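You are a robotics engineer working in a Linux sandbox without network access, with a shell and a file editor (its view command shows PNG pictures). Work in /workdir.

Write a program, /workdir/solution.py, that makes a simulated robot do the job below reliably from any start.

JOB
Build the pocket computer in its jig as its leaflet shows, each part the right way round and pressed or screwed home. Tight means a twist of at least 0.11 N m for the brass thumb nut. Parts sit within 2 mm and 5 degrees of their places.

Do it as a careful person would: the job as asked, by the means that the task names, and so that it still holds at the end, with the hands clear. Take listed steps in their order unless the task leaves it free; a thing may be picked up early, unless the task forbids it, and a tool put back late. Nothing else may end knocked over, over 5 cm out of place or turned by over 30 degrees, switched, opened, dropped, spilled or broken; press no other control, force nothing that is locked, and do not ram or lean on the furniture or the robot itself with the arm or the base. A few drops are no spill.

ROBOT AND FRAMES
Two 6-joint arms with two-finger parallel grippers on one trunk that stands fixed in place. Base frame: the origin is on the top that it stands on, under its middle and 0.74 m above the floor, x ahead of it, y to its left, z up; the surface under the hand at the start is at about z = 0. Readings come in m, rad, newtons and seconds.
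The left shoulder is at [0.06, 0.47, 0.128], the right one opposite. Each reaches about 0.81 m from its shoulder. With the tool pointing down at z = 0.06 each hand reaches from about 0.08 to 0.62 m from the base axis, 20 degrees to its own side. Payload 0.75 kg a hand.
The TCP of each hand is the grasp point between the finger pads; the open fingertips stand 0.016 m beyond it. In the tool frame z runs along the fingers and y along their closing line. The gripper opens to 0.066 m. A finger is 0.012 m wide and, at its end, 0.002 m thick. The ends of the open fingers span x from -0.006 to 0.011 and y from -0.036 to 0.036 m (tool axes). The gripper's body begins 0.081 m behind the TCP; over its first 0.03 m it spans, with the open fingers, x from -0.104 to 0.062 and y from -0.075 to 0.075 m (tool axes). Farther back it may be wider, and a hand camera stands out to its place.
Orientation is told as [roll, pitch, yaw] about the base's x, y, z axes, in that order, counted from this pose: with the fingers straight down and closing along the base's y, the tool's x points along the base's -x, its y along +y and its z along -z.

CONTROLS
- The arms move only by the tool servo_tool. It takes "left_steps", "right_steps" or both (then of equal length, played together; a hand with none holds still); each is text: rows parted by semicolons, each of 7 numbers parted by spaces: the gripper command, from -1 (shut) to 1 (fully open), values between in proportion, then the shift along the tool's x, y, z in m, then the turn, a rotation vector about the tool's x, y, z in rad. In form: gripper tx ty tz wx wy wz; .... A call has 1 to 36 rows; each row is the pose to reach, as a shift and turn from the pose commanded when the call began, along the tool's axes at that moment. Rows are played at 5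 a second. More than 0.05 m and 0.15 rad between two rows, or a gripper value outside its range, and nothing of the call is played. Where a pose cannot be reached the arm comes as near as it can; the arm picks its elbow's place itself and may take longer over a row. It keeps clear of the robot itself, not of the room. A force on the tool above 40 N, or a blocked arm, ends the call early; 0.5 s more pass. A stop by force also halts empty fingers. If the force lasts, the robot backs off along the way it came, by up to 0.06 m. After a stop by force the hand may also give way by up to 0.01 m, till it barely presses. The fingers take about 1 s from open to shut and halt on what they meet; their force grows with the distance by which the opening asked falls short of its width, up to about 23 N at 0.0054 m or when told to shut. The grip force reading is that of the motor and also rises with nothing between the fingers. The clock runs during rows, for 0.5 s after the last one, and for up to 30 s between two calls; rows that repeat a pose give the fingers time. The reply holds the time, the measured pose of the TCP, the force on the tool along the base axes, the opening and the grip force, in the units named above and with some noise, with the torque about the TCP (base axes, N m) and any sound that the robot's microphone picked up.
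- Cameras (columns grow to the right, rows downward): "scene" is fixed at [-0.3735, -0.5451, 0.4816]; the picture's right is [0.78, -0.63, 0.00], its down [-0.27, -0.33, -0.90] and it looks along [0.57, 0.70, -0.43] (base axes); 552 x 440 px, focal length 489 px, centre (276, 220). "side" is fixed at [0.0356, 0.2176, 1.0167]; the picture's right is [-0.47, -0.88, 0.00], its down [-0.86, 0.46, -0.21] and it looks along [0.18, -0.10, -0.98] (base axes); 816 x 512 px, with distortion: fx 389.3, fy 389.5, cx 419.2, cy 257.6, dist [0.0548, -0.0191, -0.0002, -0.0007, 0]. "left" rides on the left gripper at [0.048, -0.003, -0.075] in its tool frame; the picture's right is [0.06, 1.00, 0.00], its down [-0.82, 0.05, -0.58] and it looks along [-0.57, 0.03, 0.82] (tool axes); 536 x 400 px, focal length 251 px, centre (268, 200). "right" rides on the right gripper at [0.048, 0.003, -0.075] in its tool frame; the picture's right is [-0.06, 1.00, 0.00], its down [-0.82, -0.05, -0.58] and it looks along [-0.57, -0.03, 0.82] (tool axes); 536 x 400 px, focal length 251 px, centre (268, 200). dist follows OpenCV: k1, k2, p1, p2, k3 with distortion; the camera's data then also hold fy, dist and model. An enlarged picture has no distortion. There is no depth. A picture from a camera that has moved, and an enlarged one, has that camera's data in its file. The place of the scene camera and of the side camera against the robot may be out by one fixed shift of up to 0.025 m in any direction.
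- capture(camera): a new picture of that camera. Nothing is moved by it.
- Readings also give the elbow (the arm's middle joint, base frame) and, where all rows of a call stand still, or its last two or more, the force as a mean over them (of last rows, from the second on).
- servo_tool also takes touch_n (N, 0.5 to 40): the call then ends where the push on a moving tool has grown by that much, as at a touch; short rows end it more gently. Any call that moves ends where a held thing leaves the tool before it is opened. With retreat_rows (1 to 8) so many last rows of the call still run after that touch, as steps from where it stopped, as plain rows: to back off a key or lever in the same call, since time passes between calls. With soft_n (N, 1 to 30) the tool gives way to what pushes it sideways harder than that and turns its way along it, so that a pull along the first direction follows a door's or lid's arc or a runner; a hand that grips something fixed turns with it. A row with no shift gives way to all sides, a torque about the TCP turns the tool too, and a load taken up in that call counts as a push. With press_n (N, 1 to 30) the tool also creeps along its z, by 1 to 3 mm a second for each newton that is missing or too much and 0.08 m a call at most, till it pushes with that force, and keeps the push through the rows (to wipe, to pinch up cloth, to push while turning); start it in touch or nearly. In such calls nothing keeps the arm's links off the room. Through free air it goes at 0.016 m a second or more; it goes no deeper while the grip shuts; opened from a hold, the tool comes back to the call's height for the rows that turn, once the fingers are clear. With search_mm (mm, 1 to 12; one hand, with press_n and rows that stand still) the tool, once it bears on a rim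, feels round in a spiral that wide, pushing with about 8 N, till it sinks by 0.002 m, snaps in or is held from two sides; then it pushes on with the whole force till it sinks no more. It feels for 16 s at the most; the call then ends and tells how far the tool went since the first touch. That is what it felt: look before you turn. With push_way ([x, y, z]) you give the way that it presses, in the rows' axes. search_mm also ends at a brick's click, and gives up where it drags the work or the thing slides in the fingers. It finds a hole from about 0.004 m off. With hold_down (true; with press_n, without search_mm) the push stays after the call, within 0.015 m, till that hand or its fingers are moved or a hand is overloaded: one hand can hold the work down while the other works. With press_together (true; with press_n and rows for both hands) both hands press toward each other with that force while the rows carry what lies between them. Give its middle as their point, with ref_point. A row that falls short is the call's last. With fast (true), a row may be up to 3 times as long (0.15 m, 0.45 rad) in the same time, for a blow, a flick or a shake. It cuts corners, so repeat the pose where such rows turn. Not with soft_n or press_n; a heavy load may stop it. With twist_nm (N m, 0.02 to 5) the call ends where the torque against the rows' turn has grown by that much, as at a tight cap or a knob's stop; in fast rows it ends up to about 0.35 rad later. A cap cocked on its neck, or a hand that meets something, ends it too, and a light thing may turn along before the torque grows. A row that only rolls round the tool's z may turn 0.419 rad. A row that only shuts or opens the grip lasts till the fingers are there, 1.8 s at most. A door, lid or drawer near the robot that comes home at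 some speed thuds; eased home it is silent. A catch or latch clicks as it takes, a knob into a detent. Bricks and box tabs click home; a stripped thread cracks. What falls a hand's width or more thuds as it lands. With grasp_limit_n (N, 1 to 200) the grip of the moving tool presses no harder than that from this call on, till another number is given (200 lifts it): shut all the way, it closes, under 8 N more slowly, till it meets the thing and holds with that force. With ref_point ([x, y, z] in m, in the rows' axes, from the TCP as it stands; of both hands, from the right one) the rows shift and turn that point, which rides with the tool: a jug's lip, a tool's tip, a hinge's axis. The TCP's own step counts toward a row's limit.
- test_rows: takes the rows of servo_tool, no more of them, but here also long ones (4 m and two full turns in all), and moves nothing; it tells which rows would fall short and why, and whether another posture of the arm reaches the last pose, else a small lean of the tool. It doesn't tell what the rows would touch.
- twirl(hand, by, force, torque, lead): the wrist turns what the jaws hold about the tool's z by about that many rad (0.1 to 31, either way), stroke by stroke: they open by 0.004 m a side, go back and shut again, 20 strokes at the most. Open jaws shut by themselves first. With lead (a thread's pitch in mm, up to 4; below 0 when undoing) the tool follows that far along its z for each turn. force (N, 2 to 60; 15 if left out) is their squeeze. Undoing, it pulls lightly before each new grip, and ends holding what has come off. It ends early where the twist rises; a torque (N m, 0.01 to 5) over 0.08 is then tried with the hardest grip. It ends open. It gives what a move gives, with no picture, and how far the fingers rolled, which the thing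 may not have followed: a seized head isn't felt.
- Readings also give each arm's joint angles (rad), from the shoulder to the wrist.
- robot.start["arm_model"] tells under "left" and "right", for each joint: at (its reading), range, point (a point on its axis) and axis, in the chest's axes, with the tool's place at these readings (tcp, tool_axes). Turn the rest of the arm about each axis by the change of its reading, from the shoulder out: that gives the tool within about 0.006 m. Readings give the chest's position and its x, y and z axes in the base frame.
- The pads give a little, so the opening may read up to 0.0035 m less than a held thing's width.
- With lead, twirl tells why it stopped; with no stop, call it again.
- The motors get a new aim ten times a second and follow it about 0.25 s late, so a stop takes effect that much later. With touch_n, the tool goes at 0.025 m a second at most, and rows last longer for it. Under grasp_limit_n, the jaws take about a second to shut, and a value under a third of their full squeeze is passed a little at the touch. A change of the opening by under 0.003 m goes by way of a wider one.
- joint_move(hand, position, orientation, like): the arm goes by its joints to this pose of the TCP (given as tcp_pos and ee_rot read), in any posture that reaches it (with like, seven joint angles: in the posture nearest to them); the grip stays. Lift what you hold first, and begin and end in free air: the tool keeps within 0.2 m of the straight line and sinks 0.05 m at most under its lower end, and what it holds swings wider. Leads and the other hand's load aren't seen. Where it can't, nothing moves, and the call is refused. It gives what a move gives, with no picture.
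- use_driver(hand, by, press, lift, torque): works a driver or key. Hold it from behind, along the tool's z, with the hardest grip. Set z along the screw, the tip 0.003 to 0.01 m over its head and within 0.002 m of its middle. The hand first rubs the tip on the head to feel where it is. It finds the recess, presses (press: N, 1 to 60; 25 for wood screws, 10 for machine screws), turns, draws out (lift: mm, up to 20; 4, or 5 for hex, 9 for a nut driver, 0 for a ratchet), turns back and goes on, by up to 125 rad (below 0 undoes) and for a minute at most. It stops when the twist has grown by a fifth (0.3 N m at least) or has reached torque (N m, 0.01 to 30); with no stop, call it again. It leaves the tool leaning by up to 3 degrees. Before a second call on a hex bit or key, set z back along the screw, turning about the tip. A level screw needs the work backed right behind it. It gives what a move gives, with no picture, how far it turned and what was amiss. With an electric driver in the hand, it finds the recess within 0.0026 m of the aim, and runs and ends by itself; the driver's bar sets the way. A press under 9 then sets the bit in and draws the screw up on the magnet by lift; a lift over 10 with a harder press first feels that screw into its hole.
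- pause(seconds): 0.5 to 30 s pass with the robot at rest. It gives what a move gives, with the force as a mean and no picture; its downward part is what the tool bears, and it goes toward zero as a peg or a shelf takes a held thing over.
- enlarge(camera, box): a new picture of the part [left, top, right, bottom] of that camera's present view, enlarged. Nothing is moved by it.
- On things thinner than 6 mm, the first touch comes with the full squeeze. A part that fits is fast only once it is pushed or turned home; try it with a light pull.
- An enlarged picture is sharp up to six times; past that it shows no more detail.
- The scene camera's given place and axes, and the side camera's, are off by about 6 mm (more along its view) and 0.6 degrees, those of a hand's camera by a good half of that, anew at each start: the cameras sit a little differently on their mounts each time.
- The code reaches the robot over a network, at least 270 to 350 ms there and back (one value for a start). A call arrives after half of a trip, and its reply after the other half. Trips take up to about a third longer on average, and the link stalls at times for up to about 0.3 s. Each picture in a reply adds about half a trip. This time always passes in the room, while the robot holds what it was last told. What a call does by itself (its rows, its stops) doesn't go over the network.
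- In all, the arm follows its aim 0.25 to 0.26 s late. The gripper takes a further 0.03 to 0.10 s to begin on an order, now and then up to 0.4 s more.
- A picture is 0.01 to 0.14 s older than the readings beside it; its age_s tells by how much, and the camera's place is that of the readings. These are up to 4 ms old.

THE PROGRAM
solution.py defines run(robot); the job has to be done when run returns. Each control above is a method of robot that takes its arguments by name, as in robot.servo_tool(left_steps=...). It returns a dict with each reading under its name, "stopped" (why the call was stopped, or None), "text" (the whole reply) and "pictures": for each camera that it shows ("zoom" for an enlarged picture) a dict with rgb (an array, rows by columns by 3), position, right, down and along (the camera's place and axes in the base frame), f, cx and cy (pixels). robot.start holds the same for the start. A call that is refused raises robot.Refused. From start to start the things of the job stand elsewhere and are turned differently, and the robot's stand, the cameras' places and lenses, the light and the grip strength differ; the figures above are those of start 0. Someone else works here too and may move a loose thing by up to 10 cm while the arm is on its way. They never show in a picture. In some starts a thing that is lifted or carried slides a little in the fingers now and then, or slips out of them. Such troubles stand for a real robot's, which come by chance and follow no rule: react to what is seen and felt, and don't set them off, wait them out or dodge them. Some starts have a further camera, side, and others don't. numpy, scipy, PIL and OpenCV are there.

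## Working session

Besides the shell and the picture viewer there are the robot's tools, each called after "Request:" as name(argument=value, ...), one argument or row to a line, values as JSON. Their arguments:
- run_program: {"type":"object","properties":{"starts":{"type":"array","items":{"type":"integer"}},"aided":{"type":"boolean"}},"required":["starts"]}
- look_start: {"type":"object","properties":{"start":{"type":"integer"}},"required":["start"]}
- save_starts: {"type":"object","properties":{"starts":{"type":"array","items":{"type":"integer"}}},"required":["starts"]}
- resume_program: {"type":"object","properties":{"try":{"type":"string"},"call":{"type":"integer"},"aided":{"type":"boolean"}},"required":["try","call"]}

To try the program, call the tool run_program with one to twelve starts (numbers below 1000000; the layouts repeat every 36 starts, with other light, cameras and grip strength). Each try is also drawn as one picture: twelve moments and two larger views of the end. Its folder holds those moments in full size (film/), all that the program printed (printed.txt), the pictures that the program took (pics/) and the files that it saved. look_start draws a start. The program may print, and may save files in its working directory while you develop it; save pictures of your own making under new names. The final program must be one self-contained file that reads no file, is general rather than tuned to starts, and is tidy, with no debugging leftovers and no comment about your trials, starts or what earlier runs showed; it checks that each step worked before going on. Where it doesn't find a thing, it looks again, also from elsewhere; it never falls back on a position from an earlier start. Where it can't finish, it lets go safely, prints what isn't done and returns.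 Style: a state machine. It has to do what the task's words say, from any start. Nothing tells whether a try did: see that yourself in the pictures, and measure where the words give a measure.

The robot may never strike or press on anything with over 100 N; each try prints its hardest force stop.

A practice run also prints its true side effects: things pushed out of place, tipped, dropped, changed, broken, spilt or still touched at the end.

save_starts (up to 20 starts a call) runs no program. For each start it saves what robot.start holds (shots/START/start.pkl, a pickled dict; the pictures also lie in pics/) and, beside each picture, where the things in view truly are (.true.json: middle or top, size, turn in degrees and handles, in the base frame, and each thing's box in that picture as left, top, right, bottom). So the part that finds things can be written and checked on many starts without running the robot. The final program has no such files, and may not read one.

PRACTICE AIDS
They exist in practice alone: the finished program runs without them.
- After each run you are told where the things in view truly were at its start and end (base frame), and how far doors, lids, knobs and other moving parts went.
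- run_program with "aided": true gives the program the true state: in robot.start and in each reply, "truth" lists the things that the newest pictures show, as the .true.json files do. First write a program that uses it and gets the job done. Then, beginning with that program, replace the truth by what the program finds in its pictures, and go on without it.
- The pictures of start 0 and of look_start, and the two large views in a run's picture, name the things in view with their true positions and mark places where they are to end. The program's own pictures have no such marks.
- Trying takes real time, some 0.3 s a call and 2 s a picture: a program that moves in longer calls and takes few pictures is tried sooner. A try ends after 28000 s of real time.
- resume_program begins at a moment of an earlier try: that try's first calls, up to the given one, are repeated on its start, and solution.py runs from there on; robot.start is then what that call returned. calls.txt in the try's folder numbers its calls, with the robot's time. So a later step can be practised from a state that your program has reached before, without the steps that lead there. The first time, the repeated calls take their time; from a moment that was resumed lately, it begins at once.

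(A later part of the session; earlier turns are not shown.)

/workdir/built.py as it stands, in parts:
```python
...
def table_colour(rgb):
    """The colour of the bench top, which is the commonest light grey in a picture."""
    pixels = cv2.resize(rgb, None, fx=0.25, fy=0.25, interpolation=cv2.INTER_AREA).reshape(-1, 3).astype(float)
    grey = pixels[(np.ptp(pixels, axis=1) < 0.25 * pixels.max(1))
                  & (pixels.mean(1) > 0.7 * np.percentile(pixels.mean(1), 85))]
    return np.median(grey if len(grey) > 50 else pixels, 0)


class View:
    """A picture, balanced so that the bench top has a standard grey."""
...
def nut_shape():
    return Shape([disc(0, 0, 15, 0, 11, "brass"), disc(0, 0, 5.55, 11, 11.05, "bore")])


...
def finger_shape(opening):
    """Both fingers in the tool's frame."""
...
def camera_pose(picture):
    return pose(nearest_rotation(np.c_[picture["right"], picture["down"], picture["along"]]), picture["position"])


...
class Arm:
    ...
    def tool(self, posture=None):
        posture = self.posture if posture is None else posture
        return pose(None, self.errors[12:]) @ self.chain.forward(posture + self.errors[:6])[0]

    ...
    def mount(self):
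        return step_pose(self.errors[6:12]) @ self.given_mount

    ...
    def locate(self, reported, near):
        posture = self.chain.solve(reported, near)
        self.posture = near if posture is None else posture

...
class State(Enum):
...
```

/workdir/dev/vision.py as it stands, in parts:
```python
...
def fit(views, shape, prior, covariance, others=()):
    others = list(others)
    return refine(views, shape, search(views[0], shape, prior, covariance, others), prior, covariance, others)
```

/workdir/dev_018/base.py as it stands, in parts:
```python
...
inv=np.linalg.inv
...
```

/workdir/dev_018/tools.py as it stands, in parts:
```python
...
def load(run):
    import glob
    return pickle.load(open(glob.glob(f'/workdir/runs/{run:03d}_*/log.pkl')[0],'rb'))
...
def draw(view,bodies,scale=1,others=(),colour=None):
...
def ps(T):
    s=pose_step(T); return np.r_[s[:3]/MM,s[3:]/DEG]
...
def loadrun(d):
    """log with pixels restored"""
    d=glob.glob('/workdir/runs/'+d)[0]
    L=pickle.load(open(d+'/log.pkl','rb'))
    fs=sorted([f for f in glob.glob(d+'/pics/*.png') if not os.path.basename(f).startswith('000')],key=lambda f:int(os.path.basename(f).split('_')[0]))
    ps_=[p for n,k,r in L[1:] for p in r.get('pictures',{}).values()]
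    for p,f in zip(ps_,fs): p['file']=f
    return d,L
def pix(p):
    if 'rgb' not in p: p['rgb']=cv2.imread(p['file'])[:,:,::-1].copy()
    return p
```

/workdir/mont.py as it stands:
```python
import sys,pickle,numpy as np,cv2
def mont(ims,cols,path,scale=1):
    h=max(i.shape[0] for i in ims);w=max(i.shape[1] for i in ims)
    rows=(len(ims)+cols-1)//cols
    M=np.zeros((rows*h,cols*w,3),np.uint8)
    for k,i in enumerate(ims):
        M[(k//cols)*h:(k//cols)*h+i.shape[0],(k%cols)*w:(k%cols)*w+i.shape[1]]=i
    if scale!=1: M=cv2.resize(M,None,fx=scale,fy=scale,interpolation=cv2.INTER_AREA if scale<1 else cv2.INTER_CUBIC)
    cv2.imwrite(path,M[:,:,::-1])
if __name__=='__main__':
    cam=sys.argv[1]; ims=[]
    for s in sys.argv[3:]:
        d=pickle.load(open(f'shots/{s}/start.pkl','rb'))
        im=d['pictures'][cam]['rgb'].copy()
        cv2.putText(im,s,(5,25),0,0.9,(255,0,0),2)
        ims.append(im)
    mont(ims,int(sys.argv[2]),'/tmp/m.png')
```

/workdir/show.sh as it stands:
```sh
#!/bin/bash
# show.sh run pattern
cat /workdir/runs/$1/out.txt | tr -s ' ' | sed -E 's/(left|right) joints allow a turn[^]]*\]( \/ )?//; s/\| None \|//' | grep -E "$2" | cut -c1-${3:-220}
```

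```bash
cd /workdir; for s in 11 5 18 31 3 6 10; do echo == $s; ./show.sh 020_start$s 'SETBACK|PECK|pop|MOVED' 170; done
```

```text
== 11
#127 SETBACK the copper heat sink is not where it was 
#388 MOVED [ 2.33 -0.17 -2.67 -0.32 -3.99 -0. ] 
#407 MOVED [ 0.18 0. 0.85 -0.11 -2.88 -0. ] 
#536 MOVED [ 2.48 -0.14 -3.05 -0.29 -4.14 0. ] 
== 5
#269 SETBACK stopped in row 7 (left hand): the held thing left the tool; the commanded pose is now the measured one 
#367 MOVED [ 2.04 -0.05 -1.71 0.03 -4.07 0. ] 
#387 MOVED [ 0.05 -0.03 0.12 -0.44 -2.48 -0. ] 
#640 SETBACK stopped in row 18 (left hand): the held thing left the tool; the commanded pose is now the measured one 
== 18
#120 SETBACK the copper heat sink is not where it was 
#190 PECK failed [0. 0.] [1.44 2. ] 
#199 PECK failed [0. 0.] [2. 2.] 
#208 PECK failed [0. 1.] [2. 2.] 
#349 MOVED [ 2.41 -0.32 -2.38 -0.76 -4. -0. ] 
#374 MOVED [ 0.43 -0.04 0.09 -0.56 -2.68 -0. ] 
== 31
#218 MOVED [-0. 0.13 0.16 1.15 0.03 -0. ] 
#218 PECK failed [0. 0.] [-1.53 -2. ] 
#371 MOVED [ 2.32 -0.22 -2.48 -0.5 -4.26 0.01] 
#401 MOVED [ 2.51 -0.03 -2.59 0.05 -4.03 0.01] 
#422 MOVED [ 0.02 0.02 0.8 -0.21 -3.79 -0. ] 
#422 SETBACK the brass thumb nut has tipped in the fingers 
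#426 MOVED [-0.15 0.02 -0.71 0.23 5.17 -0. ] 
#465 MOVED [ 2.34 -0.22 -2.81 -0.72 -2.64 0. ] 
#603 MOVED [ 2.34 -0.11 -2.29 0.1 -3.83 0.01] 
#757 PECK failed [0. 0.] [0.97 0.6 ] 
#778 PECK failed [0. 0.] [1.32 0.86] 
#797 PECK failed [0. 1.] [1.47 0.76] 
#823 PECK failed [ 0. -1.] [0.72 1.68] 
#850 PECK failed [1. 0.] [0.67 2. ] 
#878 PECK failed [-1. 0.] [1.15 2. ] 
#905 PECK failed [0. 0.] [1.15 2. ] 
#922 PECK failed [1. 1.5] [0.62 1.33] 
#949 PECK failed [-1. -1.5] [-0.01 2. ] 
#969 PECK failed [-1. 1.5] [-0.76 0.98] 
#997 PECK failed [ 1. -1.5] [-0.92 2. ] 
#998 SETBACK the screen unit does not go into its seat 
== 3
#145 PECK failed [0. 0.] [-0.37 -1.5 ] 
#160 PECK failed [0. 0.] [-0.07 -2. ] 
#253 PECK failed [0. 0.] [-1.07 -1. ] 
#305 PECK failed [0. 0.] [-0.95 -0.37] 
#428 MOVED [ 2.07 -0.11 -2.15 -0.46 -4.76 -0. ] 
#465 MOVED [ 2.01 0.18 -1.73 0.64 -4.5 0. ] 
#493 PECK failed [0. 0.] [ 1.07 -1.1 ] 
#514 MOVED [ 0.88 0.04 -0.09 0.58 -3.55 -0. ] 
#514 SETBACK the brass thumb nut has tipped in the fingers 
#518 MOVED [ 0.04 0.02 -0.95 0.14 3.78 0. ] 
#558 MOVED [ 1.86 0.3 -1.85 1.13 -3.46 -0. ] 
#573 PECK failed [0. 0.] [ 0.74 -1.18] 
#592 MOVED [ 0.3 0.02 0.06 0.29 -3.81 -0. ] 
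#686 SETBACK the work does not look as it should 
#694 SETBACK the work does not look as it should 
#702 SETBACK the work does not look as it should 
#710 SETBACK the work does not look as it should 
#718 SETBACK the work does not look as it should 
#726 SETBACK the work does not look as it should 
#734 SETBACK the work does not look as it should 
#742 SETBACK the work does not look as it should 
== 6
#253 MOVED [-2.1 -0.11 2.75 0. 3.56 0.31] 
#335 MOVED [ 2.11 -0.29 -2.03 -0.69 -3.92 0. ] 
#656 SETBACK stopped in row 15 (right hand): the held thing left the tool; the commanded pose is now the measured one 
== 10
#123 PECK failed [0. 0.] [-0.35 -1.89] 
#188 PECK failed [0. 0.] [-0.45 -0.89] 
#294 MOVED [ 2.18 0.09 2.45 0. -1.65 0.13] 
#391 MOVED [ 2.84 0.03 -2.57 -0.05 -4.81 -0. ] 
#413 MOVED [ 0.05 -0.02 0.6 -0.12 -3.06 -0. ] 
#413 SETBACK the brass thumb nut has tipped in the fingers 
#417 MOVED [ 0.01 0.07 -1.35 0.33 4.82 0. ] 
#452 MOVED [ 3.24 -0.07 -4.12 -0.29 -4.06 -0. ] 
#472 MOVED [ 0.14 0. 0.64 0. -3.38 0. ] 
#472 SETBACK the brass thumb nut has tipped in the fingers 
#476 MOVED [-0.13 -0. -0.89 0.09 4.37 0. ] 
#494 SETBACK the work does not look as it should 
#502 SETBACK the work does not look as it should 
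#510 SETBACK the work does not look as it should 
#518 SETBACK the work does not look as it should 
#526 SETBACK the work does not look as it should 
#534 SETBACK the work does not look as it should 
```

```bash
cd /workdir; cat dev/lg.py dev/n1.py; ./show.sh 020_start10 'STATE|INSPECT|base |truth' 200 | head -120
```

```text
import pickle,sys
def extra(r): return ' / '.join(l for l in r.get('text','').split('\n') if l and not l.startswith(('left_','right_','time_s','chest')) and 'joints allow' not in l)
if __name__=='__main__':
    L=pickle.load(open(f'/workdir/runs/{sys.argv[1]}/log.pkl','rb'))
    for n in map(int,sys.argv[2:]):
        c=L[n]; h='left' if 'left' in str(c[1]) else 'right'
        print(n,c[0],h,c[2].get(h+'_joint angles'),c[2].get(h+'_tcp_pos'),c[2].get(h+'_ee_rot'),c[2].get('refused',''),extra(c[2])[:400])
import pickle,sys,numpy as np
L=pickle.load(open(f'/workdir/runs/{sys.argv[1]}/log.pkl','rb'))
for n in range(int(sys.argv[2]),int(sys.argv[3])+1):
    c=L[n]; h='left' if 'left' in str(c[1]) else 'right'
    if c[0]=='capture': print(n,'cap'); continue
    r=c[2]; a=c[1]; rows=a.get(h+'_steps','').split(';')
    print(n,h[0],len(rows),rows[-1].split(' ')[0][:5],a.get('grasp_limit_n',''),'q',r.get(h+'_joint angles'),'p',np.round(np.array(r.get(h+'_tcp_pos'))*1e3,1),'w',r[h+'_grip_width'],'gf',r[h+'_grasp_force'],'F',r[h+'_force'],(r['stopped'] or '')[:60])
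#0 STATE State.CALIBRATE None 
#51 STATE State.NEXT_PART None 
#51 STATE State.PLAN main board 
#53 base back shell [0.00 s0.97 n307 l0.00 v0.00 f0.0] [-0. -0.01 0. 0. 0. 0. ] o013
#53 STATE State.TAKE main board 
#66 STATE State.INSERT main board 
#71 truth [('in board', [0.275, 0.001, 0.065], [0.06, 0.07], -90.0, 1)] 
#73 truth [('in board', [0.275, -0.001, 0.03], [0.025, 0.035], -90.0, 0)] 
#75 truth [('in board', [0.275, 0.001, 0.03], [0.024, 0.035], -90.0, 1)] 
#77 truth [('in board', [0.275, 0.001, 0.029], [0.023, 0.034], -90.0, 1)] 
#79 truth [('in board', [0.275, 0.001, 0.029], [0.023, 0.034], -90.0, 1)] 
#86 truth [('in board', [0.275, 0.0, 0.018], [0.013, 0.022], -90.0, 0)] 
#90 STATE State.PRESS main board 
#90 STATE State.INSPECT main board 
#91 INSPECT main board [0.90 s0.96 n369 l0.84 v0.96 f1.0] [-0.11 0.17 -0.25 0.24 -0.25 -0.03] 0 o032
#91 truth [('in board', [0.275, 0.0, 0.018], [0.013, 0.022], -90.0, 0)] 
#91 STATE State.NEXT_PART main board 
#91 STATE State.PLAN processor module 
#94 base main board [0.00 s0.81 n376 l0.00 v0.00 f0.0] [-0.01 -0.09 -0. 0. 0. 0.11] o034
#94 STATE State.TAKE processor module 
#102 STATE State.INSERT processor module 
#106 truth [('r module', [0.27, 0.03, 0.065], [0.06, 0.07], -90.0, 3)] 
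#108 truth [('r module', [0.27, 0.027, 0.026], [0.021, 0.031], -90.0, 3)] 
#110 truth [('r module', [0.269, 0.028, 0.026], [0.021, 0.031], -90.0, 2)] 
#112 truth [('r module', [0.27, 0.031, 0.026], [0.021, 0.031], -90.0, 2)] 
#114 truth [('r module', [0.271, 0.029, 0.026], [0.021, 0.031], -90.0, 2)] 
#116 truth [('r module', [0.272, 0.029, 0.026], [0.021, 0.031], -90.0, 2)] 
#120 truth [('r module', [0.269, 0.029, 0.022], [0.018, 0.027], -90.0, 1)] 
#123 truth [('r module', [0.269, 0.029, 0.021], [0.016, 0.027], -91.0, 4)] 
#126 truth [('r module', [0.274, 0.028, 0.025], [0.02, 0.031], -90.0, 3)] 
#133 STATE State.PRESS processor module 
#133 STATE State.INSPECT processor module 
#134 INSPECT processor module [0.97 s0.99 n148 l0.95 v1.00 f1.0] [-0.04 0.03 -0.97 -0.58 -0.24 -0.21] 0 o059
#134 truth [('r module', [0.271, 0.029, 0.019], [0.015, 0.023], -90.0, 0)] 
#134 STATE State.NEXT_PART processor module 
#134 STATE State.PLAN copper heat sink 
#136 base main board [0.00 s0.92 n329 l0.00 v0.00 f0.0] [-0.13 -0.07 -0. -0. 0. -0.16] o061
#136 STATE State.TAKE copper heat sink 
#149 STATE State.INSERT copper heat sink 
#155 truth [('eat sink', [0.271, 0.03, 0.066], [0.06, 0.071], 0.0, 1)] 
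#158 truth [('eat sink', [0.27, 0.027, 0.032], [0.027, 0.038], 0.0, 1)] 
#161 truth [('eat sink', [0.272, 0.03, 0.032], [0.027, 0.038], 0.0, 1)] 
#164 truth [('eat sink', [0.272, 0.03, 0.032], [0.027, 0.037], 0.0, 1)] 
#167 truth [('eat sink', [0.269, 0.029, 0.031], [0.026, 0.036], 0.0, 0)] 
#170 truth [('eat sink', [0.271, 0.028, 0.033], [0.027, 0.038], 0.0, 1)] 
#173 truth [('eat sink', [0.272, 0.031, 0.033], [0.027, 0.038], 0.0, 1)] 
#176 truth [('eat sink', [0.272, 0.031, 0.033], [0.027, 0.038], 0.0, 1)] 
#179 truth [('eat sink', [0.27, 0.03, 0.031], [0.026, 0.036], 0.0, 1)] 
#184 truth [('eat sink', [0.269, 0.03, 0.027], [0.022, 0.032], 0.0, 0)] 
#188 truth [('eat sink', [0.27, 0.03, 0.027], [0.022, 0.032], 0.0, 0)] 
#192 truth [('eat sink', [0.271, 0.029, 0.03], [0.025, 0.035], 0.0, 0)] 
#195 truth [('eat sink', [0.272, 0.029, 0.031], [0.025, 0.036], 0.0, 1)] 
#200 STATE State.PRESS copper heat sink 
#200 STATE State.INSPECT copper heat sink 
#201 INSPECT copper heat sink [0.90 s0.88 n145 l0.92 v1.00 f1.0] [ 0.07 0.09 0.05 -0.17 -0. -0.08] 0 o096
#201 truth [('eat sink', [0.272, 0.029, 0.026], [0.021, 0.031], 0.0, 0)] 
#201 STATE State.NEXT_PART copper heat sink 
#201 STATE State.PLAN round speaker 
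#203 base main board [0.00 s0.95 n194 l0.00 v0.00 f0.0] [-0.03 -0.03 0. 0. 0. -0.04] o098
#203 STATE State.TAKE round speaker 
#212 STATE State.INSERT round speaker 
#218 truth [(' speaker', [0.271, -0.028, 0.066], [0.06, 0.073], -78.0, 0)] 
#221 truth [(' speaker', [0.272, -0.028, 0.03], [0.024, 0.036], -78.0, 0)] 
#224 truth [(' speaker', [0.271, -0.029, 0.028], [0.022, 0.035], -78.0, 1)] 
#227 truth [(' speaker', [0.271, -0.029, 0.028], [0.022, 0.035], -78.0, 1)] 
#233 truth [(' speaker', [0.272, -0.029, 0.021], [0.014, 0.027], -78.0, 1)] 
#237 STATE State.PRESS round speaker 
#237 STATE State.INSPECT round speaker 
#238 INSPECT round speaker [0.96 s0.95 n43 l0.96 v1.00 f1.0] [-0.13 0.03 -0.01 0.04 0. 0. ] 0 o115
#238 truth [(' speaker', [0.272, -0.029, 0.021], [0.015, 0.027], -78.0, 0)] 
#238 STATE State.NEXT_PART round speaker 
#238 STATE State.PLAN lithium cell 
#241 base back shell [0.00 s0.95 n517 l0.00 v0.00 f0.0] [-0.08 -0.06 0. -0. 0. -0.03] o117
#241 STATE State.TAKE lithium cell 
#249 STATE State.INSERT lithium cell 
#253 truth [('ium cell', [0.395, 0.084, 0.011], [-0.004, 0.026], 26.0, 45), ('ium cell', [0.212, 0.029, 0.07], [0.06, 0.079], -90.0, 1)] 
#255 truth [('ium cell', [0.395, 0.084, 0.011], [-0.004, 0.026], 26.0, 45), ('ium cell', [0.214, 0.028, 0.038], [0.029, 0.047], -90.0, 1)] 
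#257 truth [('ium cell', [0.395, 0.084, 0.011], [-0.004, 0.026], 26.0, 45), ('ium cell', [0.212, 0.028, 0.036], [0.027, 0.045], -91.0, 0)] 
#273 STATE State.PRESS lithium cell 
#273 STATE State.INSPECT lithium cell 
#274 INSPECT lithium cell [0.95 s0.93 n56 l0.98 v0.99 f1.0] [-0.33 -0.12 0.53 0. -0.12 -0.44] 0 o130
#274 truth [('ium cell', [0.395, 0.084, 0.011], [-0.004, 0.026], 26.0, 45), ('ium cell', [0.212, 0.028, 0.02], [0.011, 0.03], -90.0, 1)] 
#274 STATE State.NEXT_PART lithium cell 
#274 STATE State.PLAN lithium cell 
#276 STATE State.TAKE lithium cell 
#290 STATE State.RELAY lithium cell 
#302 STATE State.PLAN lithium cell 
#304 base back shell [0.00 s0.96 n399 l0.00 v0.00 f0.0] [ 0.02 0.04 0. 0. -0. 0.05] o141
#304 STATE State.TAKE lithium cell 
#312 STATE State.INSERT lithium cell 
#316 truth [('ium cell', [0.213, -0.029, 0.07], [0.057, 0.084], -90.0, 43), ('ium cell', [0.212, 0.028, 0.02], [0.011, 0.03], -90.0, 1)] 
#318 truth [('ium cell', [0.214, -0.027, 0.039], [0.026, 0.052], -90.0, 43), ('ium cell', [0.212, 0.028, 0.02], [0.011, 0.03], -90.0, 1)] 
#320 truth [('ium cell', [0.213, -0.029, 0.039], [0.026, 0.051], -90.0, 43), ('ium cell', [0.212, 0.028, 0.02], [0.011, 0.03], -90.0, 1)] 
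#322 truth [('ium cell', [0.212, -0.028, 0.035], [0.023, 0.048], -90.0, 43), ('ium cell', [0.212, 0.028, 0.02], [0.011, 0.03], -90.0, 1)] 
#324 truth [('ium cell', [0.212, -0.029, 0.036], [0.023, 0.049], -90.0, 43), ('ium cell', [0.212, 0.028, 0.02], [0.011, 0.03], -90.0, 1)] 
#335 STATE State.PRESS lithium cell 
#335 STATE State.INSPECT lithium cell 
#336 INSPECT lithium cell [0.96 s0.95 n56 l0.98 v0.99 f1.0] [-0.47 0.2 0.4 0. 0.22 0.01] 0 o158
#336 truth [('ium cell', [0.212, -0.028, 0.02], [0.007, 0.033], -90.0, 43), ('ium cell', [0.212, 0.028, 0.02], [0.011, 0.03], -90.0, 1)] 
#336 STATE State.NEXT_PART lithium cell 
#336 STATE State.PLAN middle frame 
#338 base back shell [0.00 s0.92 n498 l0.00 v0.00 f0.0] [ 0.03 0.04 0. 0. -0. 0.06] o160
#338 STATE State.TAKE middle frame 
#346 STATE State.INSERT middle frame 
#350 truth [('le frame', [0.244, 0.001, 0.073], [0.061, 0.085], -90.0, 0)] 
#352 truth [('le frame', [0.245, 0.002, 0.039], [0.027, 0.051], -90.0, 0)] 
#354 truth [('le frame', [0.246, 0.0, 0.039], [0.027, 0.051], -90.0, 0)] 
#356 truth [('le frame', [0.245, 0.001, 0.039], [0.027, 0.051], -90.0, 0)] 
#364 truth [('le frame', [0.245, 0.0, 0.021], [0.009, 0.032], -90.0, 0)] 
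#368 STATE State.PRESS middle frame 
#368 STATE State.INSPECT middle frame 
#369 INSPECT middle frame [0.92 s0.89 n435 l0.96 v0.52 f1.0] [ 0.55 0.35 -0.04 0.13 -0.28 0.07] 0 o177
#369 truth [('le frame', [0.245, -0.001, 0.021], [0.009, 0.032], -90.0, 0)] 
#369 STATE State.NEXT_PART middle frame 
#369 STATE State.PLAN brass thumb nut 
#372 base back shell [0.00 s0.82 n588 l0.00 v0.00 f0.0] [ 0.04 0.02 -0. 0. -0. 0. ] o179
#372 STATE State.TAKE brass thumb nut 
#385 STATE State.INSERT brass thumb nut 
#391 truth [('humb nut', [0.304, -0.263, 0.006], [0.0, 0.011], 169.0, 0), ('humb nut', [0.245, 0.062, 0.069], [0.064, 0.075], 151.0, 1)] 
#394 truth [('humb nut', [0.304, -0.263, 0.006], [0.0, 0.011], 169.0, 0), ('humb nut', [0.245, 0.063, 0.05], [0.044, 0.056], 151.0, 3)] 
```

```bash
cd /workdir; ./show.sh 020_start10 '^#(37[2-9]|3[89][0-9]|4[0-9][0-9]) ' 190; python dev/n1.py 020_start10 400 420
```

```text
#372 jig [0.00 s0.83 n503 l0.00 v0.00 f0.0] [ 0.52 -0.08 -0.36 0.06 0.14 0.12] o178
#372 base back shell [0.00 s0.82 n588 l0.00 v0.00 f0.0] [ 0.04 0.02 -0. 0. -0. 0. ] o179
#372 STATE State.TAKE brass thumb nut 
#374 follow brass thumb nut [0.81 s0.68 n38 l0.95 v1.00 f1.0] [-0.21 -0.45 -0.02 -0.03 -0.03 -0. ] o180
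#376 follow brass thumb nut [0.80 s0.67 n55 l0.95 v1.00 f1.0] [-0.39 -0.08 -0.07 -0.29 0.5 -0. ] o181
#378 push 4 [-0.06 0.48 -0.68 -0.03 0.01 -0.03] F[1. 1. 3.] Mz -0.1 w24.5 
#379 push 4 [ 0.25 0.27 -0.06 -0.03 0.19 -0.09] F[-3. 1. 9.] Mz -0.06 w24.5 
#380 push 7 [ 0.25 0.27 -0.06 -0.03 0.19 -0.09] F[-3. 1. 14.] Mz 0.03 w24.5 
#381 felt 0.18 0.15 
#382 follow brass thumb nut [0.70 s0.51 n61 l0.95 v1.00 f1.0] [-0.03 0.19 -0.03 -0.01 0.03 0. ] o182
#382 take miss [ 0.47 0.14 -0.08 0.04 0.11 -0.02] 
#383 closed 12.70 
#385 gripped brass thumb nut [0.81 s0.69 n328 l0.94 v0.98 f1.0] [ 1.58 -0.05 -0.52 0.01 0.12 0. ] o183
#385 STATE State.INSERT brass thumb nut 
#388 held brass thumb nut [0.82 s0.70 n319 l0.95 v0.97 f1.0] [0.72 s0.57 n310 l0.92 v0.98 f1.0] [ 0.33 0.02 -0.46 -0.05 -0.09 -0. ] o184
#391 held brass thumb nut [0.83 s0.72 n314 l0.96 v0.97 f1.0] [0.71 s0.54 n325 l0.93 v0.98 f1.0] [ 0.37 0.01 -0.06 -0.05 -0.12 -0. ] o185
#391 MOVED [ 2.84 0.03 -2.57 -0.05 -4.81 -0. ] 
#391 jig [0.00 s0.77 n313 l0.00 v0.00 f0.0] [ 0.14 -0.1 0.27 -0. -0.02 -0.03] o186
#391 misfit [ 2.24 0.27 29.28 0.21 -4.32 0.02] 
#391 truth [('humb nut', [0.304, -0.263, 0.006], [0.0, 0.011], 169.0, 0), ('humb nut', [0.245, 0.062, 0.069], [0.064, 0.075], 151.0, 1)] 
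#394 held brass thumb nut [0.92 s0.85 n316 l0.99 v0.97 f1.0] [0.92 s0.86 n317 l0.99 v0.97 f1.0] [-0.04 0.01 0.12 -0.04 -0.2 -0. ] o187
#394 jig [0.00 s0.79 n260 l0.00 v0.00 f0.0] [-0.13 -0.22 0.16 -0.02 0.01 -0.03] o188
#394 misfit [ 0.62 0.46 10.16 -0.12 -0.3 0.16] 
#394 truth [('humb nut', [0.304, -0.263, 0.006], [0.0, 0.011], 169.0, 0), ('humb nut', [0.245, 0.063, 0.05], [0.044, 0.056], 151.0, 3)] 
#397 held brass thumb nut [0.93 s0.87 n320 l0.99 v0.97 f1.0] [0.92 s0.86 n319 l0.99 v0.97 f1.0] [-0.05 0. 0.16 0.01 -0.22 -0. ] o189
#397 jig [0.00 s0.78 n241 l0.00 v0.00 f0.0] [-0.01 -0.14 0.19 -0.01 -0.02 -0.05] o190
#397 misfit [-1.4 -0.14 11.54 -0.17 0.41 -0.08] 
#397 truth [('humb nut', [0.304, -0.263, 0.006], [0.0, 0.011], 169.0, 0), ('humb nut', [0.245, 0.065, 0.051], [0.045, 0.058], 151.0, 4)] 
#400 held brass thumb nut [0.93 s0.87 n319 l0.99 v0.97 f1.0] [0.93 s0.86 n318 l0.99 v0.97 f1.0] [-0.05 0.02 0.15 0.01 -0.2 -0. ] o191
#400 jig [0.00 s0.76 n262 l0.00 v0.00 f0.0] [ 0.09 -0.09 0.2 -0.02 -0.02 -0.01] o192
#400 misfit [-0.91 0.85 13.81 0.15 0.48 -0.07] 
#400 truth [('humb nut', [0.304, -0.263, 0.006], [0.0, 0.011], 169.0, 0), ('humb nut', [0.246, 0.064, 0.054], [0.047, 0.06], 151.0, 4)] 
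#403 held brass thumb nut [0.92 s0.85 n317 l0.99 v0.97 f1.0] [0.92 s0.85 n316 l0.99 v0.97 f1.0] [-0.05 0.01 0.16 -0.02 -0.23 -0. ] o193
#403 jig [0.00 s0.80 n245 l0.00 v0.00 f0.0] [ 0.01 -0.07 0.12 -0.01 -0.01 -0.02] o194
#403 misfit [-0.9 -0.22 12.41 -0.1 0.5 0.26] 
#403 truth [('humb nut', [0.304, -0.263, 0.006], [0.0, 0.011], 169.0, 0), ('humb nut', [0.245, 0.064, 0.052], [0.046, 0.058], 152.0, 4)] 
#406 held brass thumb nut [0.92 s0.86 n318 l1.00 v0.97 f1.0] [0.92 s0.85 n317 l1.00 v0.97 f1.0] [-0.03 0.01 0.14 -0.03 -0.22 -0. ] o195
#406 jig [0.00 s0.81 n249 l0.00 v0.00 f0.0] [ 0.05 -0.41 0. -0.06 -0. -0.05] o196
#406 misfit [-0.22 -0.18 12.42 -0.06 0.37 -0.04] 
#406 truth [('humb nut', [0.304, -0.263, 0.006], [0.0, 0.011], 169.0, 0), ('humb nut', [0.245, 0.064, 0.052], [0.046, 0.059], 151.0, 4)] 
#407 push 4 [-0.56 0.7 -9.25 -0.09 -0.14 0.03] F[1. 1. 2.] Mz -0.02 w12.7 
#408 push 4 [-0.3 0.27 -6.78 0.12 -0.05 -0.28] F[-0. -0. 3.] Mz -0.08 w12.7 
#409 push 4 [-1.04 0.38 -3.02 0.21 -0.45 -0.11] F[-2. -5. 2.] Mz 0.13 w12.7 
#410 push 4 [-0.94 0.38 -3.01 0.21 -0.45 -0.1 ] F[-1. -3. 7.] Mz 0.12 w12.7 
#411 push 7 [-0.96 0.38 -2.9 0.29 -0.43 0.24] F[ 1. 1. 10.] Mz 0.1 w12.7 
#413 held brass thumb nut [0.94 s0.90 n325 l0.99 v0.97 f1.0] [0.82 s0.68 n325 l0.98 v0.97 f1.0] [-0.59 0.01 1.14 -0.16 -1. -0. ] o197
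#413 MOVED [ 0.05 -0.02 0.6 -0.12 -3.06 -0. ] 
#413 SETBACK the brass thumb nut has tipped in the fingers 
#413 STATE State.RECOVER brass thumb nut 
#413 truth [('humb nut', [0.304, -0.263, 0.006], [0.0, 0.011], 169.0, 0), ('humb nut', [0.245, 0.062, 0.042], [0.037, 0.048], 153.0, 0)] 
#417 held brass thumb nut [0.89 s0.79 n306 l0.99 v0.97 f1.0] [0.68 s0.46 n316 l0.99 v0.97 f1.0] [-0.16 -0.03 -0.18 0.14 0.28 -0. ] o198
#417 MOVED [ 0.01 0.07 -1.35 0.33 4.82 0. ] 
#421 held brass thumb nut [0.86 s0.75 n311 l0.98 v0.97 f1.0] [0.86 s0.77 n307 l0.98 v0.97 f1.0] [ 0.17 -0.02 -0.14 0.02 0.09 -0. ] o199
#423 push 4 [-0.83 -0.03 -2.99 0.4 -0.2 0.15] F[ 0. -0. 2.] Mz 0.0 w12.7 
#424 push 4 [-0.77 -0.82 -0.17 0.71 -0.14 -0.1 ] F[-0. -2. 2.] Mz -0.03 w12.7 
#425 push 4 [-0.72 -1.32 2.46 1.11 -0.04 -0.06] F[-1. -4. 3.] Mz -0.05 w12.7 
#426 push 4 [-0.78 -1.02 2.64 0.76 -0.07 -0.01] F[ 0. 2. 11.] Mz -0.02 w12.7 
#427 push 7 [-0.87 -0.71 2.84 0.71 -0.07 -0.01] F[-1. -2. 11.] Mz -0.01 w12.7 
#431 STATE State.FIND brass thumb nut 
#433 discover brass thumb nut [0.82 s0.73 n26 l0.93 v1.00 f1.0] [130.18 -76.11 -0.21] o200
#433 STATE State.PLAN brass thumb nut 
#433 plan left 0 0.00 False [130.18 -76.11 -0.21] [248.13 59.57 31.9 ] 
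#436 jig [0.00 s0.74 n524 l0.00 v0.00 f0.0] [-1.74 0.7 0.25 0.04 0.39 0.07] o201
#436 base back shell [0.00 s0.80 n581 l0.00 v0.00 f0.0] [-0.01 -0.03 0. -0. 0. 0.03] o202
#436 STATE State.TAKE brass thumb nut 
#438 follow brass thumb nut [0.95 s0.94 n35 l0.95 v1.00 f1.0] [-0.95 0.28 -0.04 0.01 -0.02 0. ] o203
#440 follow brass thumb nut [0.78 s0.63 n51 l0.96 v1.00 f1.0] [ 0.24 0.19 -0.04 -0.02 0.17 0. ] o204
#442 push 4 [ 0.67 -0.19 -1.23 0.14 -0.38 0.08] F[-0. -1. 7.] Mz 0.0 w25.2 
#443 push 4 [ 0.67 -0.19 -1.24 0.25 -0.45 0.08] F[ 0. -3. 8.] Mz 0.02 w25.2 
#444 push 7 [ 0.54 -0.29 -1.25 0.28 0.12 0.08] F[-0. -5. 12.] Mz 0.13 w25.2 
#445 felt 3.07 3.04 
#446 follow brass thumb nut [0.76 s0.61 n57 l0.94 v1.00 f1.0] [-1.57 -0.15 -0.05 -0. -0.01 0. ] o205
#446 take miss [-0.84 -1.52 0.1 0.45 0.12 0.06] 
#447 closed 12.70 
#449 gripped brass thumb nut [0.69 s0.52 n311 l0.92 v0.98 f1.0] [ 0.25 -1.52 -0.63 0.18 0.52 -0. ] o206
#449 STATE State.INSERT brass thumb nut 
#452 held brass thumb nut [0.85 s0.73 n292 l0.98 v0.96 f1.0] [0.71 s0.53 n292 l0.94 v0.97 f1.0] [ 1.02 -0.07 -1.64 -0.07 0.27 -0. ] o207
#452 MOVED [ 3.24 -0.07 -4.12 -0.29 -4.06 -0. ] 
#456 held brass thumb nut [0.90 s0.84 n293 l0.97 v0.96 f1.0] [0.91 s0.85 n293 l0.97 v0.96 f1.0] [ 0.01 -0.01 0.14 -0.15 -0.27 -0. ] o208
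#456 jig [0.00 s0.62 n261 l0.00 v0.00 f0.0] [-0.03 -0.01 0.01 -0.01 0.02 0.01] o209
#456 misfit [-1.01 2.29 27.99 0.04 -0.34 -0.11] 
#456 truth [('humb nut', [0.304, -0.263, 0.006], [0.0, 0.011], 169.0, 0), ('humb nut', [0.247, 0.065, 0.069], [0.063, 0.075], 156.0, 4)] 
#459 held brass thumb nut [0.95 s0.92 n296 l0.98 v0.96 f1.0] [0.94 s0.90 n297 l0.98 v0.96 f1.0] [ 0.07 0.01 0.06 -0.03 -0.36 -0. ] o210
#459 jig [0.00 s0.58 n240 l0.00 v0.00 f0.0] [ 0.03 -0.03 0.27 -0.01 -0.04 0.01] o211
#459 misfit [-0.82 1.97 11.88 0.22 0.28 0. ] 
#459 truth [('humb nut', [0.304, -0.263, 0.006], [0.0, 0.011], 169.0, 0), ('humb nut', [0.247, 0.065, 0.053], [0.047, 0.059], 156.0, 5)] 
#462 held brass thumb nut [0.94 s0.90 n297 l0.98 v0.96 f1.0] [0.93 s0.88 n299 l0.98 v0.96 f1.0] [ 0.08 0.02 0.04 -0.02 -0.35 0. ] o212
#462 jig [0.00 s0.63 n252 l0.00 v0.00 f0.0] [ 0.04 -0.06 0.23 -0.03 -0.01 0.03] o213
#462 misfit [-0.79 -0.2 12.16 -0.35 0.31 -0.41] 
#462 truth [('humb nut', [0.304, -0.263, 0.006], [0.0, 0.011], 169.0, 0), ('humb nut', [0.245, 0.065, 0.053], [0.047, 0.06], 156.0, 5)] 
#465 held brass thumb nut [0.93 s0.89 n299 l0.98 v0.96 f1.0] [0.92 s0.87 n298 l0.98 v0.96 f1.0] [ 0.09 0.02 0.01 -0.01 -0.36 0. ] o214
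#465 jig [0.00 s0.60 n265 l0.00 v0.00 f0.0] [-0.2 0.12 0.06 0.01 0.04 0.03] o215
#465 misfit [-0.14 0.44 13.14 -0.26 0.16 -0.26] 
#465 truth [('humb nut', [0.304, -0.263, 0.006], [0.0, 0.011], 169.0, 0), ('humb nut', [0.245, 0.064, 0.054], [0.048, 0.061], 156.0, 5)] 
#466 push 4 [ 0.42 -1.18 -9.12 0.58 0.42 0.21] F[-2. 3. 1.] Mz -0.08 w12.7 
#467 push 4 [ 0.04 -0.68 -8.25 0.51 0.48 -0.13] F[-3. 6. 4.] Mz -0.1 w12.7 
#468 push 4 [-0.2 -0.97 -3.97 0.25 0.27 -0.01] F[ 1. -2. 5.] Mz -0.07 w12.7 
#469 push 4 [-0.2 -0.97 -3.97 0.25 0.27 -0.01] F[-2. 5. 5.] Mz -0.04 w12.7 
#470 push 7 [-0.2 -0.98 -3.97 0.1 0.34 -0.07] F[-2. 5. 8.] Mz -0.18 w12.7 
#472 held brass thumb nut [0.96 s0.94 n304 l0.98 v0.96 f1.0] [0.85 s0.74 n302 l0.97 v0.97 f1.0] [-0.98 -0.03 1.83 -0.01 -0.46 -0. ] o216
#472 MOVED [ 0.14 0. 0.64 0. -3.38 0. ] 
#472 SETBACK the brass thumb nut has tipped in the fingers 
#472 STATE State.RECOVER brass thumb nut 
#472 truth [('humb nut', [0.304, -0.263, 0.006], [0.0, 0.011], 169.0, 0), ('humb nut', [0.245, 0.064, 0.045], [0.039, 0.051], 157.0, 1)] 
#476 held brass thumb nut [0.91 s0.84 n285 l0.99 v0.96 f1.0] [0.76 s0.59 n298 l0.98 v0.96 f1.0] [ 0.82 0.01 -1.15 0. 0.5 0. ] o217
#476 MOVED [-0.13 -0. -0.89 0.09 4.37 0. ] 
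#480 held brass thumb nut [0.93 s0.87 n292 l0.99 v0.95 f1.0] [0.93 s0.89 n291 l0.98 v0.95 f1.0] [ 0.18 -0. -0.44 -0.01 0.27 0. ] o218
#482 push 4 [-0.95 -0.06 -2.43 -0.12 -0.09 -0.13] F[-0. -0. 2.] Mz 0.1 w12.7 
#483 push 4 [-0.36 1.16 -0.06 -0.51 0.17 -0.12] F[-1. 1. 2.] Mz 0.13 w12.7 
#484 push 4 [-0.18 1.29 2.98 -0.78 0.36 -0.12] F[-1. 3. 3.] Mz 0.12 w12.7 
#485 push 4 [-0.28 1.09 3.07 -0.73 0.3 -0.12] F[-2. 4. 10.] Mz 0.15 w12.7 
#486 push 7 [-0.58 0.59 3.07 -0.73 0.3 -0. ] F[-4. 6. 12.] Mz 0.16 w12.7 
#490 STATE State.FIND brass thumb nut 
#492 discover brass thumb nut [0.94 s0.93 n27 l0.96 v1.00 f1.0] [262.94 139.53 0.45] o219
#492 STATE State.PLAN brass thumb nut 
#492 plan left 0 0.00 False [262.94 139.53 0.45] [248.07 59.58 31.9 ] 
#494 jig [0.00 s0.44 n523 l0.00 v0.00 f0.0] [-2.56 0.14 0.38 0.1 0.26 -0.14] o220
#494 SETBACK the work does not look as it should 
#494 STATE State.RECOVER brass thumb nut 
#494 truth [('humb nut', [0.304, -0.263, 0.006], [0.0, 0.011], 169.0, 0), ('humb nut', [0.259, 0.142, 0.006], [0.0, 0.011], -114.0, 0)] 
#498 STATE State.FIND brass thumb nut Traceback (most recent call last):
  File "/workdir/dev/n1.py", line 7, in <module>
    print(n,h[0],len(rows),rows[-1].split(' ')[0][:5],a.get('grasp_limit_n',''),'q',r.get(h+'_joint angles'),'p',np.round(np.array(r.get(h+'_tcp_pos'))*1e3,1),'w',r[h+'_grip_width'],'gf',r[h+'_grasp_force'],'F',r[h+'_force'],(r['stopped'] or '')[:60])
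                                                                                                                          ~~~~~~~~~~~~~~~~~~~~~~~~~~~~~^~~~
TypeError: unsupported operand type(s) for *: 'NoneType' and 'float'
```

```bash
cd /workdir; cat ovm.py; cat dev/tools.py; ls runs/020_start10/pics | sed -n '190,215p'
```

```text
import sys,cv2,glob
from mont import mont
d=sys.argv[1]; cols=int(sys.argv[2]); sc=float(sys.argv[3]); ims=[]
for a in sys.argv[4:]:
    n,*c=a.split(':'); im=cv2.imread(f'/workdir/runs/{d}/ov/{int(n):03d}.jpg')[:,:,::-1].copy()
    if c: im=im[100:560,250:820].copy()
    cv2.putText(im,n,(5,25),0,.9,(255,0,0),2); ims.append(im)
mont(ims,cols,'/tmp/m.png',sc)
import sys,pickle,time
sys.path.insert(0,'/workdir')
from vision import *
from mont import mont
def camT(p): 
    U,_,V=np.linalg.svd(np.c_[p['right'],p['down'],p['along']]); return pose(U@V,p['position'])
def load(run):
    import glob
    return pickle.load(open(glob.glob(f'/workdir/runs/{run:03d}_*/log.pkl')[0],'rb'))
def groups(L):
    G=[]
    for i,(n,k,r) in enumerate(L):
        if n=='capture':
            p=r['pictures'][k['camera']]; w=table_colour(p['rgb'])
            G.append(dict(i=i,tag=k['tag'],hand=k['camera'],T=camT(p),views=[View(p,w)],white=w,pics=[p]))
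        if n=='enlarge' and G:
            G[-1]['views'].append(View(r['pictures']['zoom'],G[-1]['white'])); G[-1]['pics'].append(r['pictures']['zoom'])
    return G
def draw(view,bodies,scale=1,others=(),colour=None):
    im=np.clip(view.rgb,0,255).astype(np.uint8)
    if scale!=1: im=cv2.resize(im,None,fx=scale,fy=scale,interpolation=cv2.INTER_CUBIC)
    for k,(s,T) in enumerate(bodies):
        o=Outline(view,s,T,[b for j,b in enumerate(bodies) if j!=k]+list(others),spacing=4/scale**.5,most=3000)
        if len(o.points)<1: continue
        off,tr=o.offsets(T,3)
        for p,a,t in zip((view.project(apply(T,o.points))+.5)*scale-.5,off,tr):
            c=(0,255,0) if t>.2 and abs(a)<.9 else (255,255,0) if t>.2 else (255,0,255)
            x,y=int(round(p[0])),int(round(p[1]))
            if 0<=x<im.shape[1] and 0<=y<im.shape[0]: im[y,x]=c
            if scale>1.4: cv2.circle(im,(x,y),1,c,-1)
    return im
def ortho(view,T,z,x0,x1,y0,y1,res,grid=10,plane='xy'):
    xs=np.arange(x0,x1,1/res); ys=np.arange(y1,y0,-1/res)
    X,Y=np.meshgrid(xs,ys); Z=np.full_like(X,z)
    P={'xy':(X,Y,Z),'xz':(X,Z,Y),'yz':(Z,X,Y)}[plane]
    px=view.project(apply(T,np.stack(P,-1)*MM)).astype(np.float32)
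    im=np.clip(cv2.remap(view.rgb,px[...,0],px[...,1],cv2.INTER_CUBIC),0,255).astype(np.uint8)
    im=np.ascontiguousarray(im); ov=im.copy()
    for x in np.arange(math.ceil(x0/grid)*grid,x1,grid):
        u=int(round((x-x0)*res)); ov[:,u:u+1]=(0,255,255); cv2.putText(im,f'{x:g}',(u+1,10),0,.35,(255,255,0)); cv2.putText(ov,f'{x:g}',(u+1,10),0,.35,(255,255,0))
    for y in np.arange(math.ceil(y0/grid)*grid,y1,grid):
        v=int(round((y1-y)*res)); ov[v:v+1]=(0,255,255); cv2.putText(im,f'{y:g}',(0,v-1),0,.35,(255,255,0)); cv2.putText(ov,f'{y:g}',(0,v-1),0,.35,(255,255,0))
    return cv2.addWeighted(im,.7,ov,.3,0)
def save(im,path='/tmp/m.png'): cv2.imwrite(path,im[:,:,::-1])
def camcov(place,mm,deg,omm=0.01,odeg=0.01):
    A=adjoint(inv(place)); return A@spread(mm,deg)@A.T+spread(omm,odeg)
np.set_printoptions(precision=2,suppress=True,linewidth=170)
def ps(T):
    s=pose_step(T); return np.r_[s[:3]/MM,s[3:]/DEG]
import glob,os
class Fake:
    def __init__(s,start): s.start=start
def loadrun(d):
    """log with pixels restored"""
    d=glob.glob('/workdir/runs/'+d)[0]
    L=pickle.load(open(d+'/log.pkl','rb'))
    fs=sorted([f for f in glob.glob(d+'/pics/*.png') if not os.path.basename(f).startswith('000')],key=lambda f:int(os.path.basename(f).split('_')[0]))
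    ps_=[p for n,k,r in L[1:] for p in r.get('pictures',{}).values()]
    for p,f in zip(ps_,fs): p['file']=f
    return d,L
def pix(p):
    if 'rgb' not in p: p['rgb']=cv2.imread(p['file'])[:,:,::-1].copy()
    return p
234_right.png
237_right.json
237_right.png
239_right.json
239_right.png
241_right.json
241_right.png
243_right.json
243_right.png
244_zoom.json
244_zoom.png
246_right.json
246_right.png
247_zoom.json
247_zoom.png
249_right.json
249_right.png
250_zoom.json
250_zoom.png
252_right.json
252_right.png
254_zoom.json
254_zoom.png
256_right.json
256_right.png
257_zoom.json
```

```bash
cd /workdir/dev; cat > z1.py <<'EOF'
"""collect zoom pictures of held things: (run, call, name, view, close_up, mount, opening, prior in_hand)"""
from tools import *
import harness,re
from harness import *
out=[]
for d in sorted(glob.glob('/workdir/runs/020_start*')):
    _,L=loadrun(os.path.basename(d))
    cks=sorted(int(os.path.basename(f)[:-4]) for f in glob.glob(d+'/ck/[0-9]*.pkl'))
    CK={}
    for n in cks:
        b,st,B=pickle.load(open(f'{d}/ck/{n}.pkl','rb')); CK[n]=(st,B)
    for i,(n,k,r) in enumerate(L):
        if n!='enlarge': continue
        c=[m for m in cks if m>=i and m<i+1 and CK[m][0]==State.INSERT] or [m for m in cks if m<i and CK[m][0]==State.INSERT][-1:]
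        prev=[m for m in cks if m<=i][-1]
        if not c or c[0]!=prev: continue
        B=CK[c[0]][1]; arm=B.arm
        p=pix(L[i-1][2]['pictures'][k['camera']]); z=pix(r['pictures']['zoom'])
        T=[t for t in (r.get('truth') or L[i-1][2].get('truth') or []) if isinstance(t,dict) and t['name']==B.part.name] if not isinstance(r.get('truth'),dict) else [t for t in r['truth']['things'] if t['name']==B.part.name]
        arm.locate(camera_pose(p)@inv(arm.given_mount),arm.posture)
        out.append(dict(run=os.path.basename(d),i=i,name=B.part.name,p=p,z=z,mount=arm.mount(),tool=arm.tool(),opening=arm.opening,in_hand=B.in_hand,truth=T,first=c[0]))
pickle.dump(out,open('/tmp/zooms.pkl','wb'))
import collections; print(collections.Counter((o['run'],o['name']) for o in out))
EOF
python z1.py; cat > z2.py <<'EOF'
from tools import *
from harness import *
Z=pickle.load(open('/tmp/zooms.pkl','rb'))
def views(o):
    v=View(o['p'],table_colour(o['p']['rgb'])); z=View(o['z'],v.white); return v,z
if __name__=='__main__':
  ims=[]; seen=set()
  for o in Z:
    if 'nut' not in o['name'] or (o['run'],) in seen or o['i']-o['first']<5: continue
    seen.add((o['run'],)); v,z=views(o); fing=(finger_shape(o['opening']),inv(o['mount']))
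    f=fit([v,z],nut_shape(),inv(o['mount'])@o['in_hand'],np.diag([2e-3,2e-3,2e-3,.3*DEG,.3*DEG,1e-5])**2,[fing])
    print(o['run'],o['i'],f.support,o['z']['f'],ps(o['mount']@f.place))
    ims.append(draw(z,[(nut_shape(),f.place)],1.5,[fing]))
  mont(ims[:4],2,'/tmp/m.png',1)
EOF
python z2.py
```

```text
Counter({('020_start3', 'brass thumb nut'): 26, ('020_start18', 'brass thumb nut'): 22, ('020_start31', 'brass thumb nut'): 21, ('020_start10', 'copper heat sink'): 15, ('020_start5', 'brass thumb nut'): 15, ('020_start10', 'brass thumb nut'): 14, ('020_start11', 'brass thumb nut'): 14, ('020_start18', 'round speaker'): 12, ('020_start6', 'brass thumb nut'): 12, ('020_start3', 'round speaker'): 11, ('020_start31', 'round speaker'): 9, ('020_start31', 'copper heat sink'): 8, ('020_start6', 'round speaker'): 8, ('020_start10', 'round speaker'): 7, ('020_start11', 'copper heat sink'): 6, ('020_start11', 'round speaker'): 6, ('020_start18', 'copper heat sink'): 6, ('020_start5', 'round speaker'): 6, ('020_start6', 'copper heat sink'): 6, ('020_start3', 'copper heat sink'): 5, ('020_start5', 'copper heat sink'): 5})
020_start10 391 0.6261398176291794 1496.8 [ -2.59  -0.15  16.92  -0.03 179.9   -0.06]
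020_start11 391 0.6732673267326733 1493.2 [ -1.3   -0.01  17.26  -0.34 179.87  -0.65]
020_start18 349 0.6183431952662722 1496.8 [  -0.09   -0.09   17.4    -0.1  -179.64    0.31]
020_start3 465 0.6780626780626781 1510.0 [  -0.73    0.05   17.89    0.27 -179.52   -0.2 ]
020_start31 405 0.7019230769230769 1496.8 [  -0.94    0.1    17.14   -0.12 -179.49   -0.33]
020_start5 367 0.5664893617021277 1493.2 [   0.31   -0.01   17.15    0.34 -179.72    0.62]
020_start6 332 0.6111111111111112 1493.2 [ -2.03  -0.01  17.58   0.04 179.82  -0.24]
```

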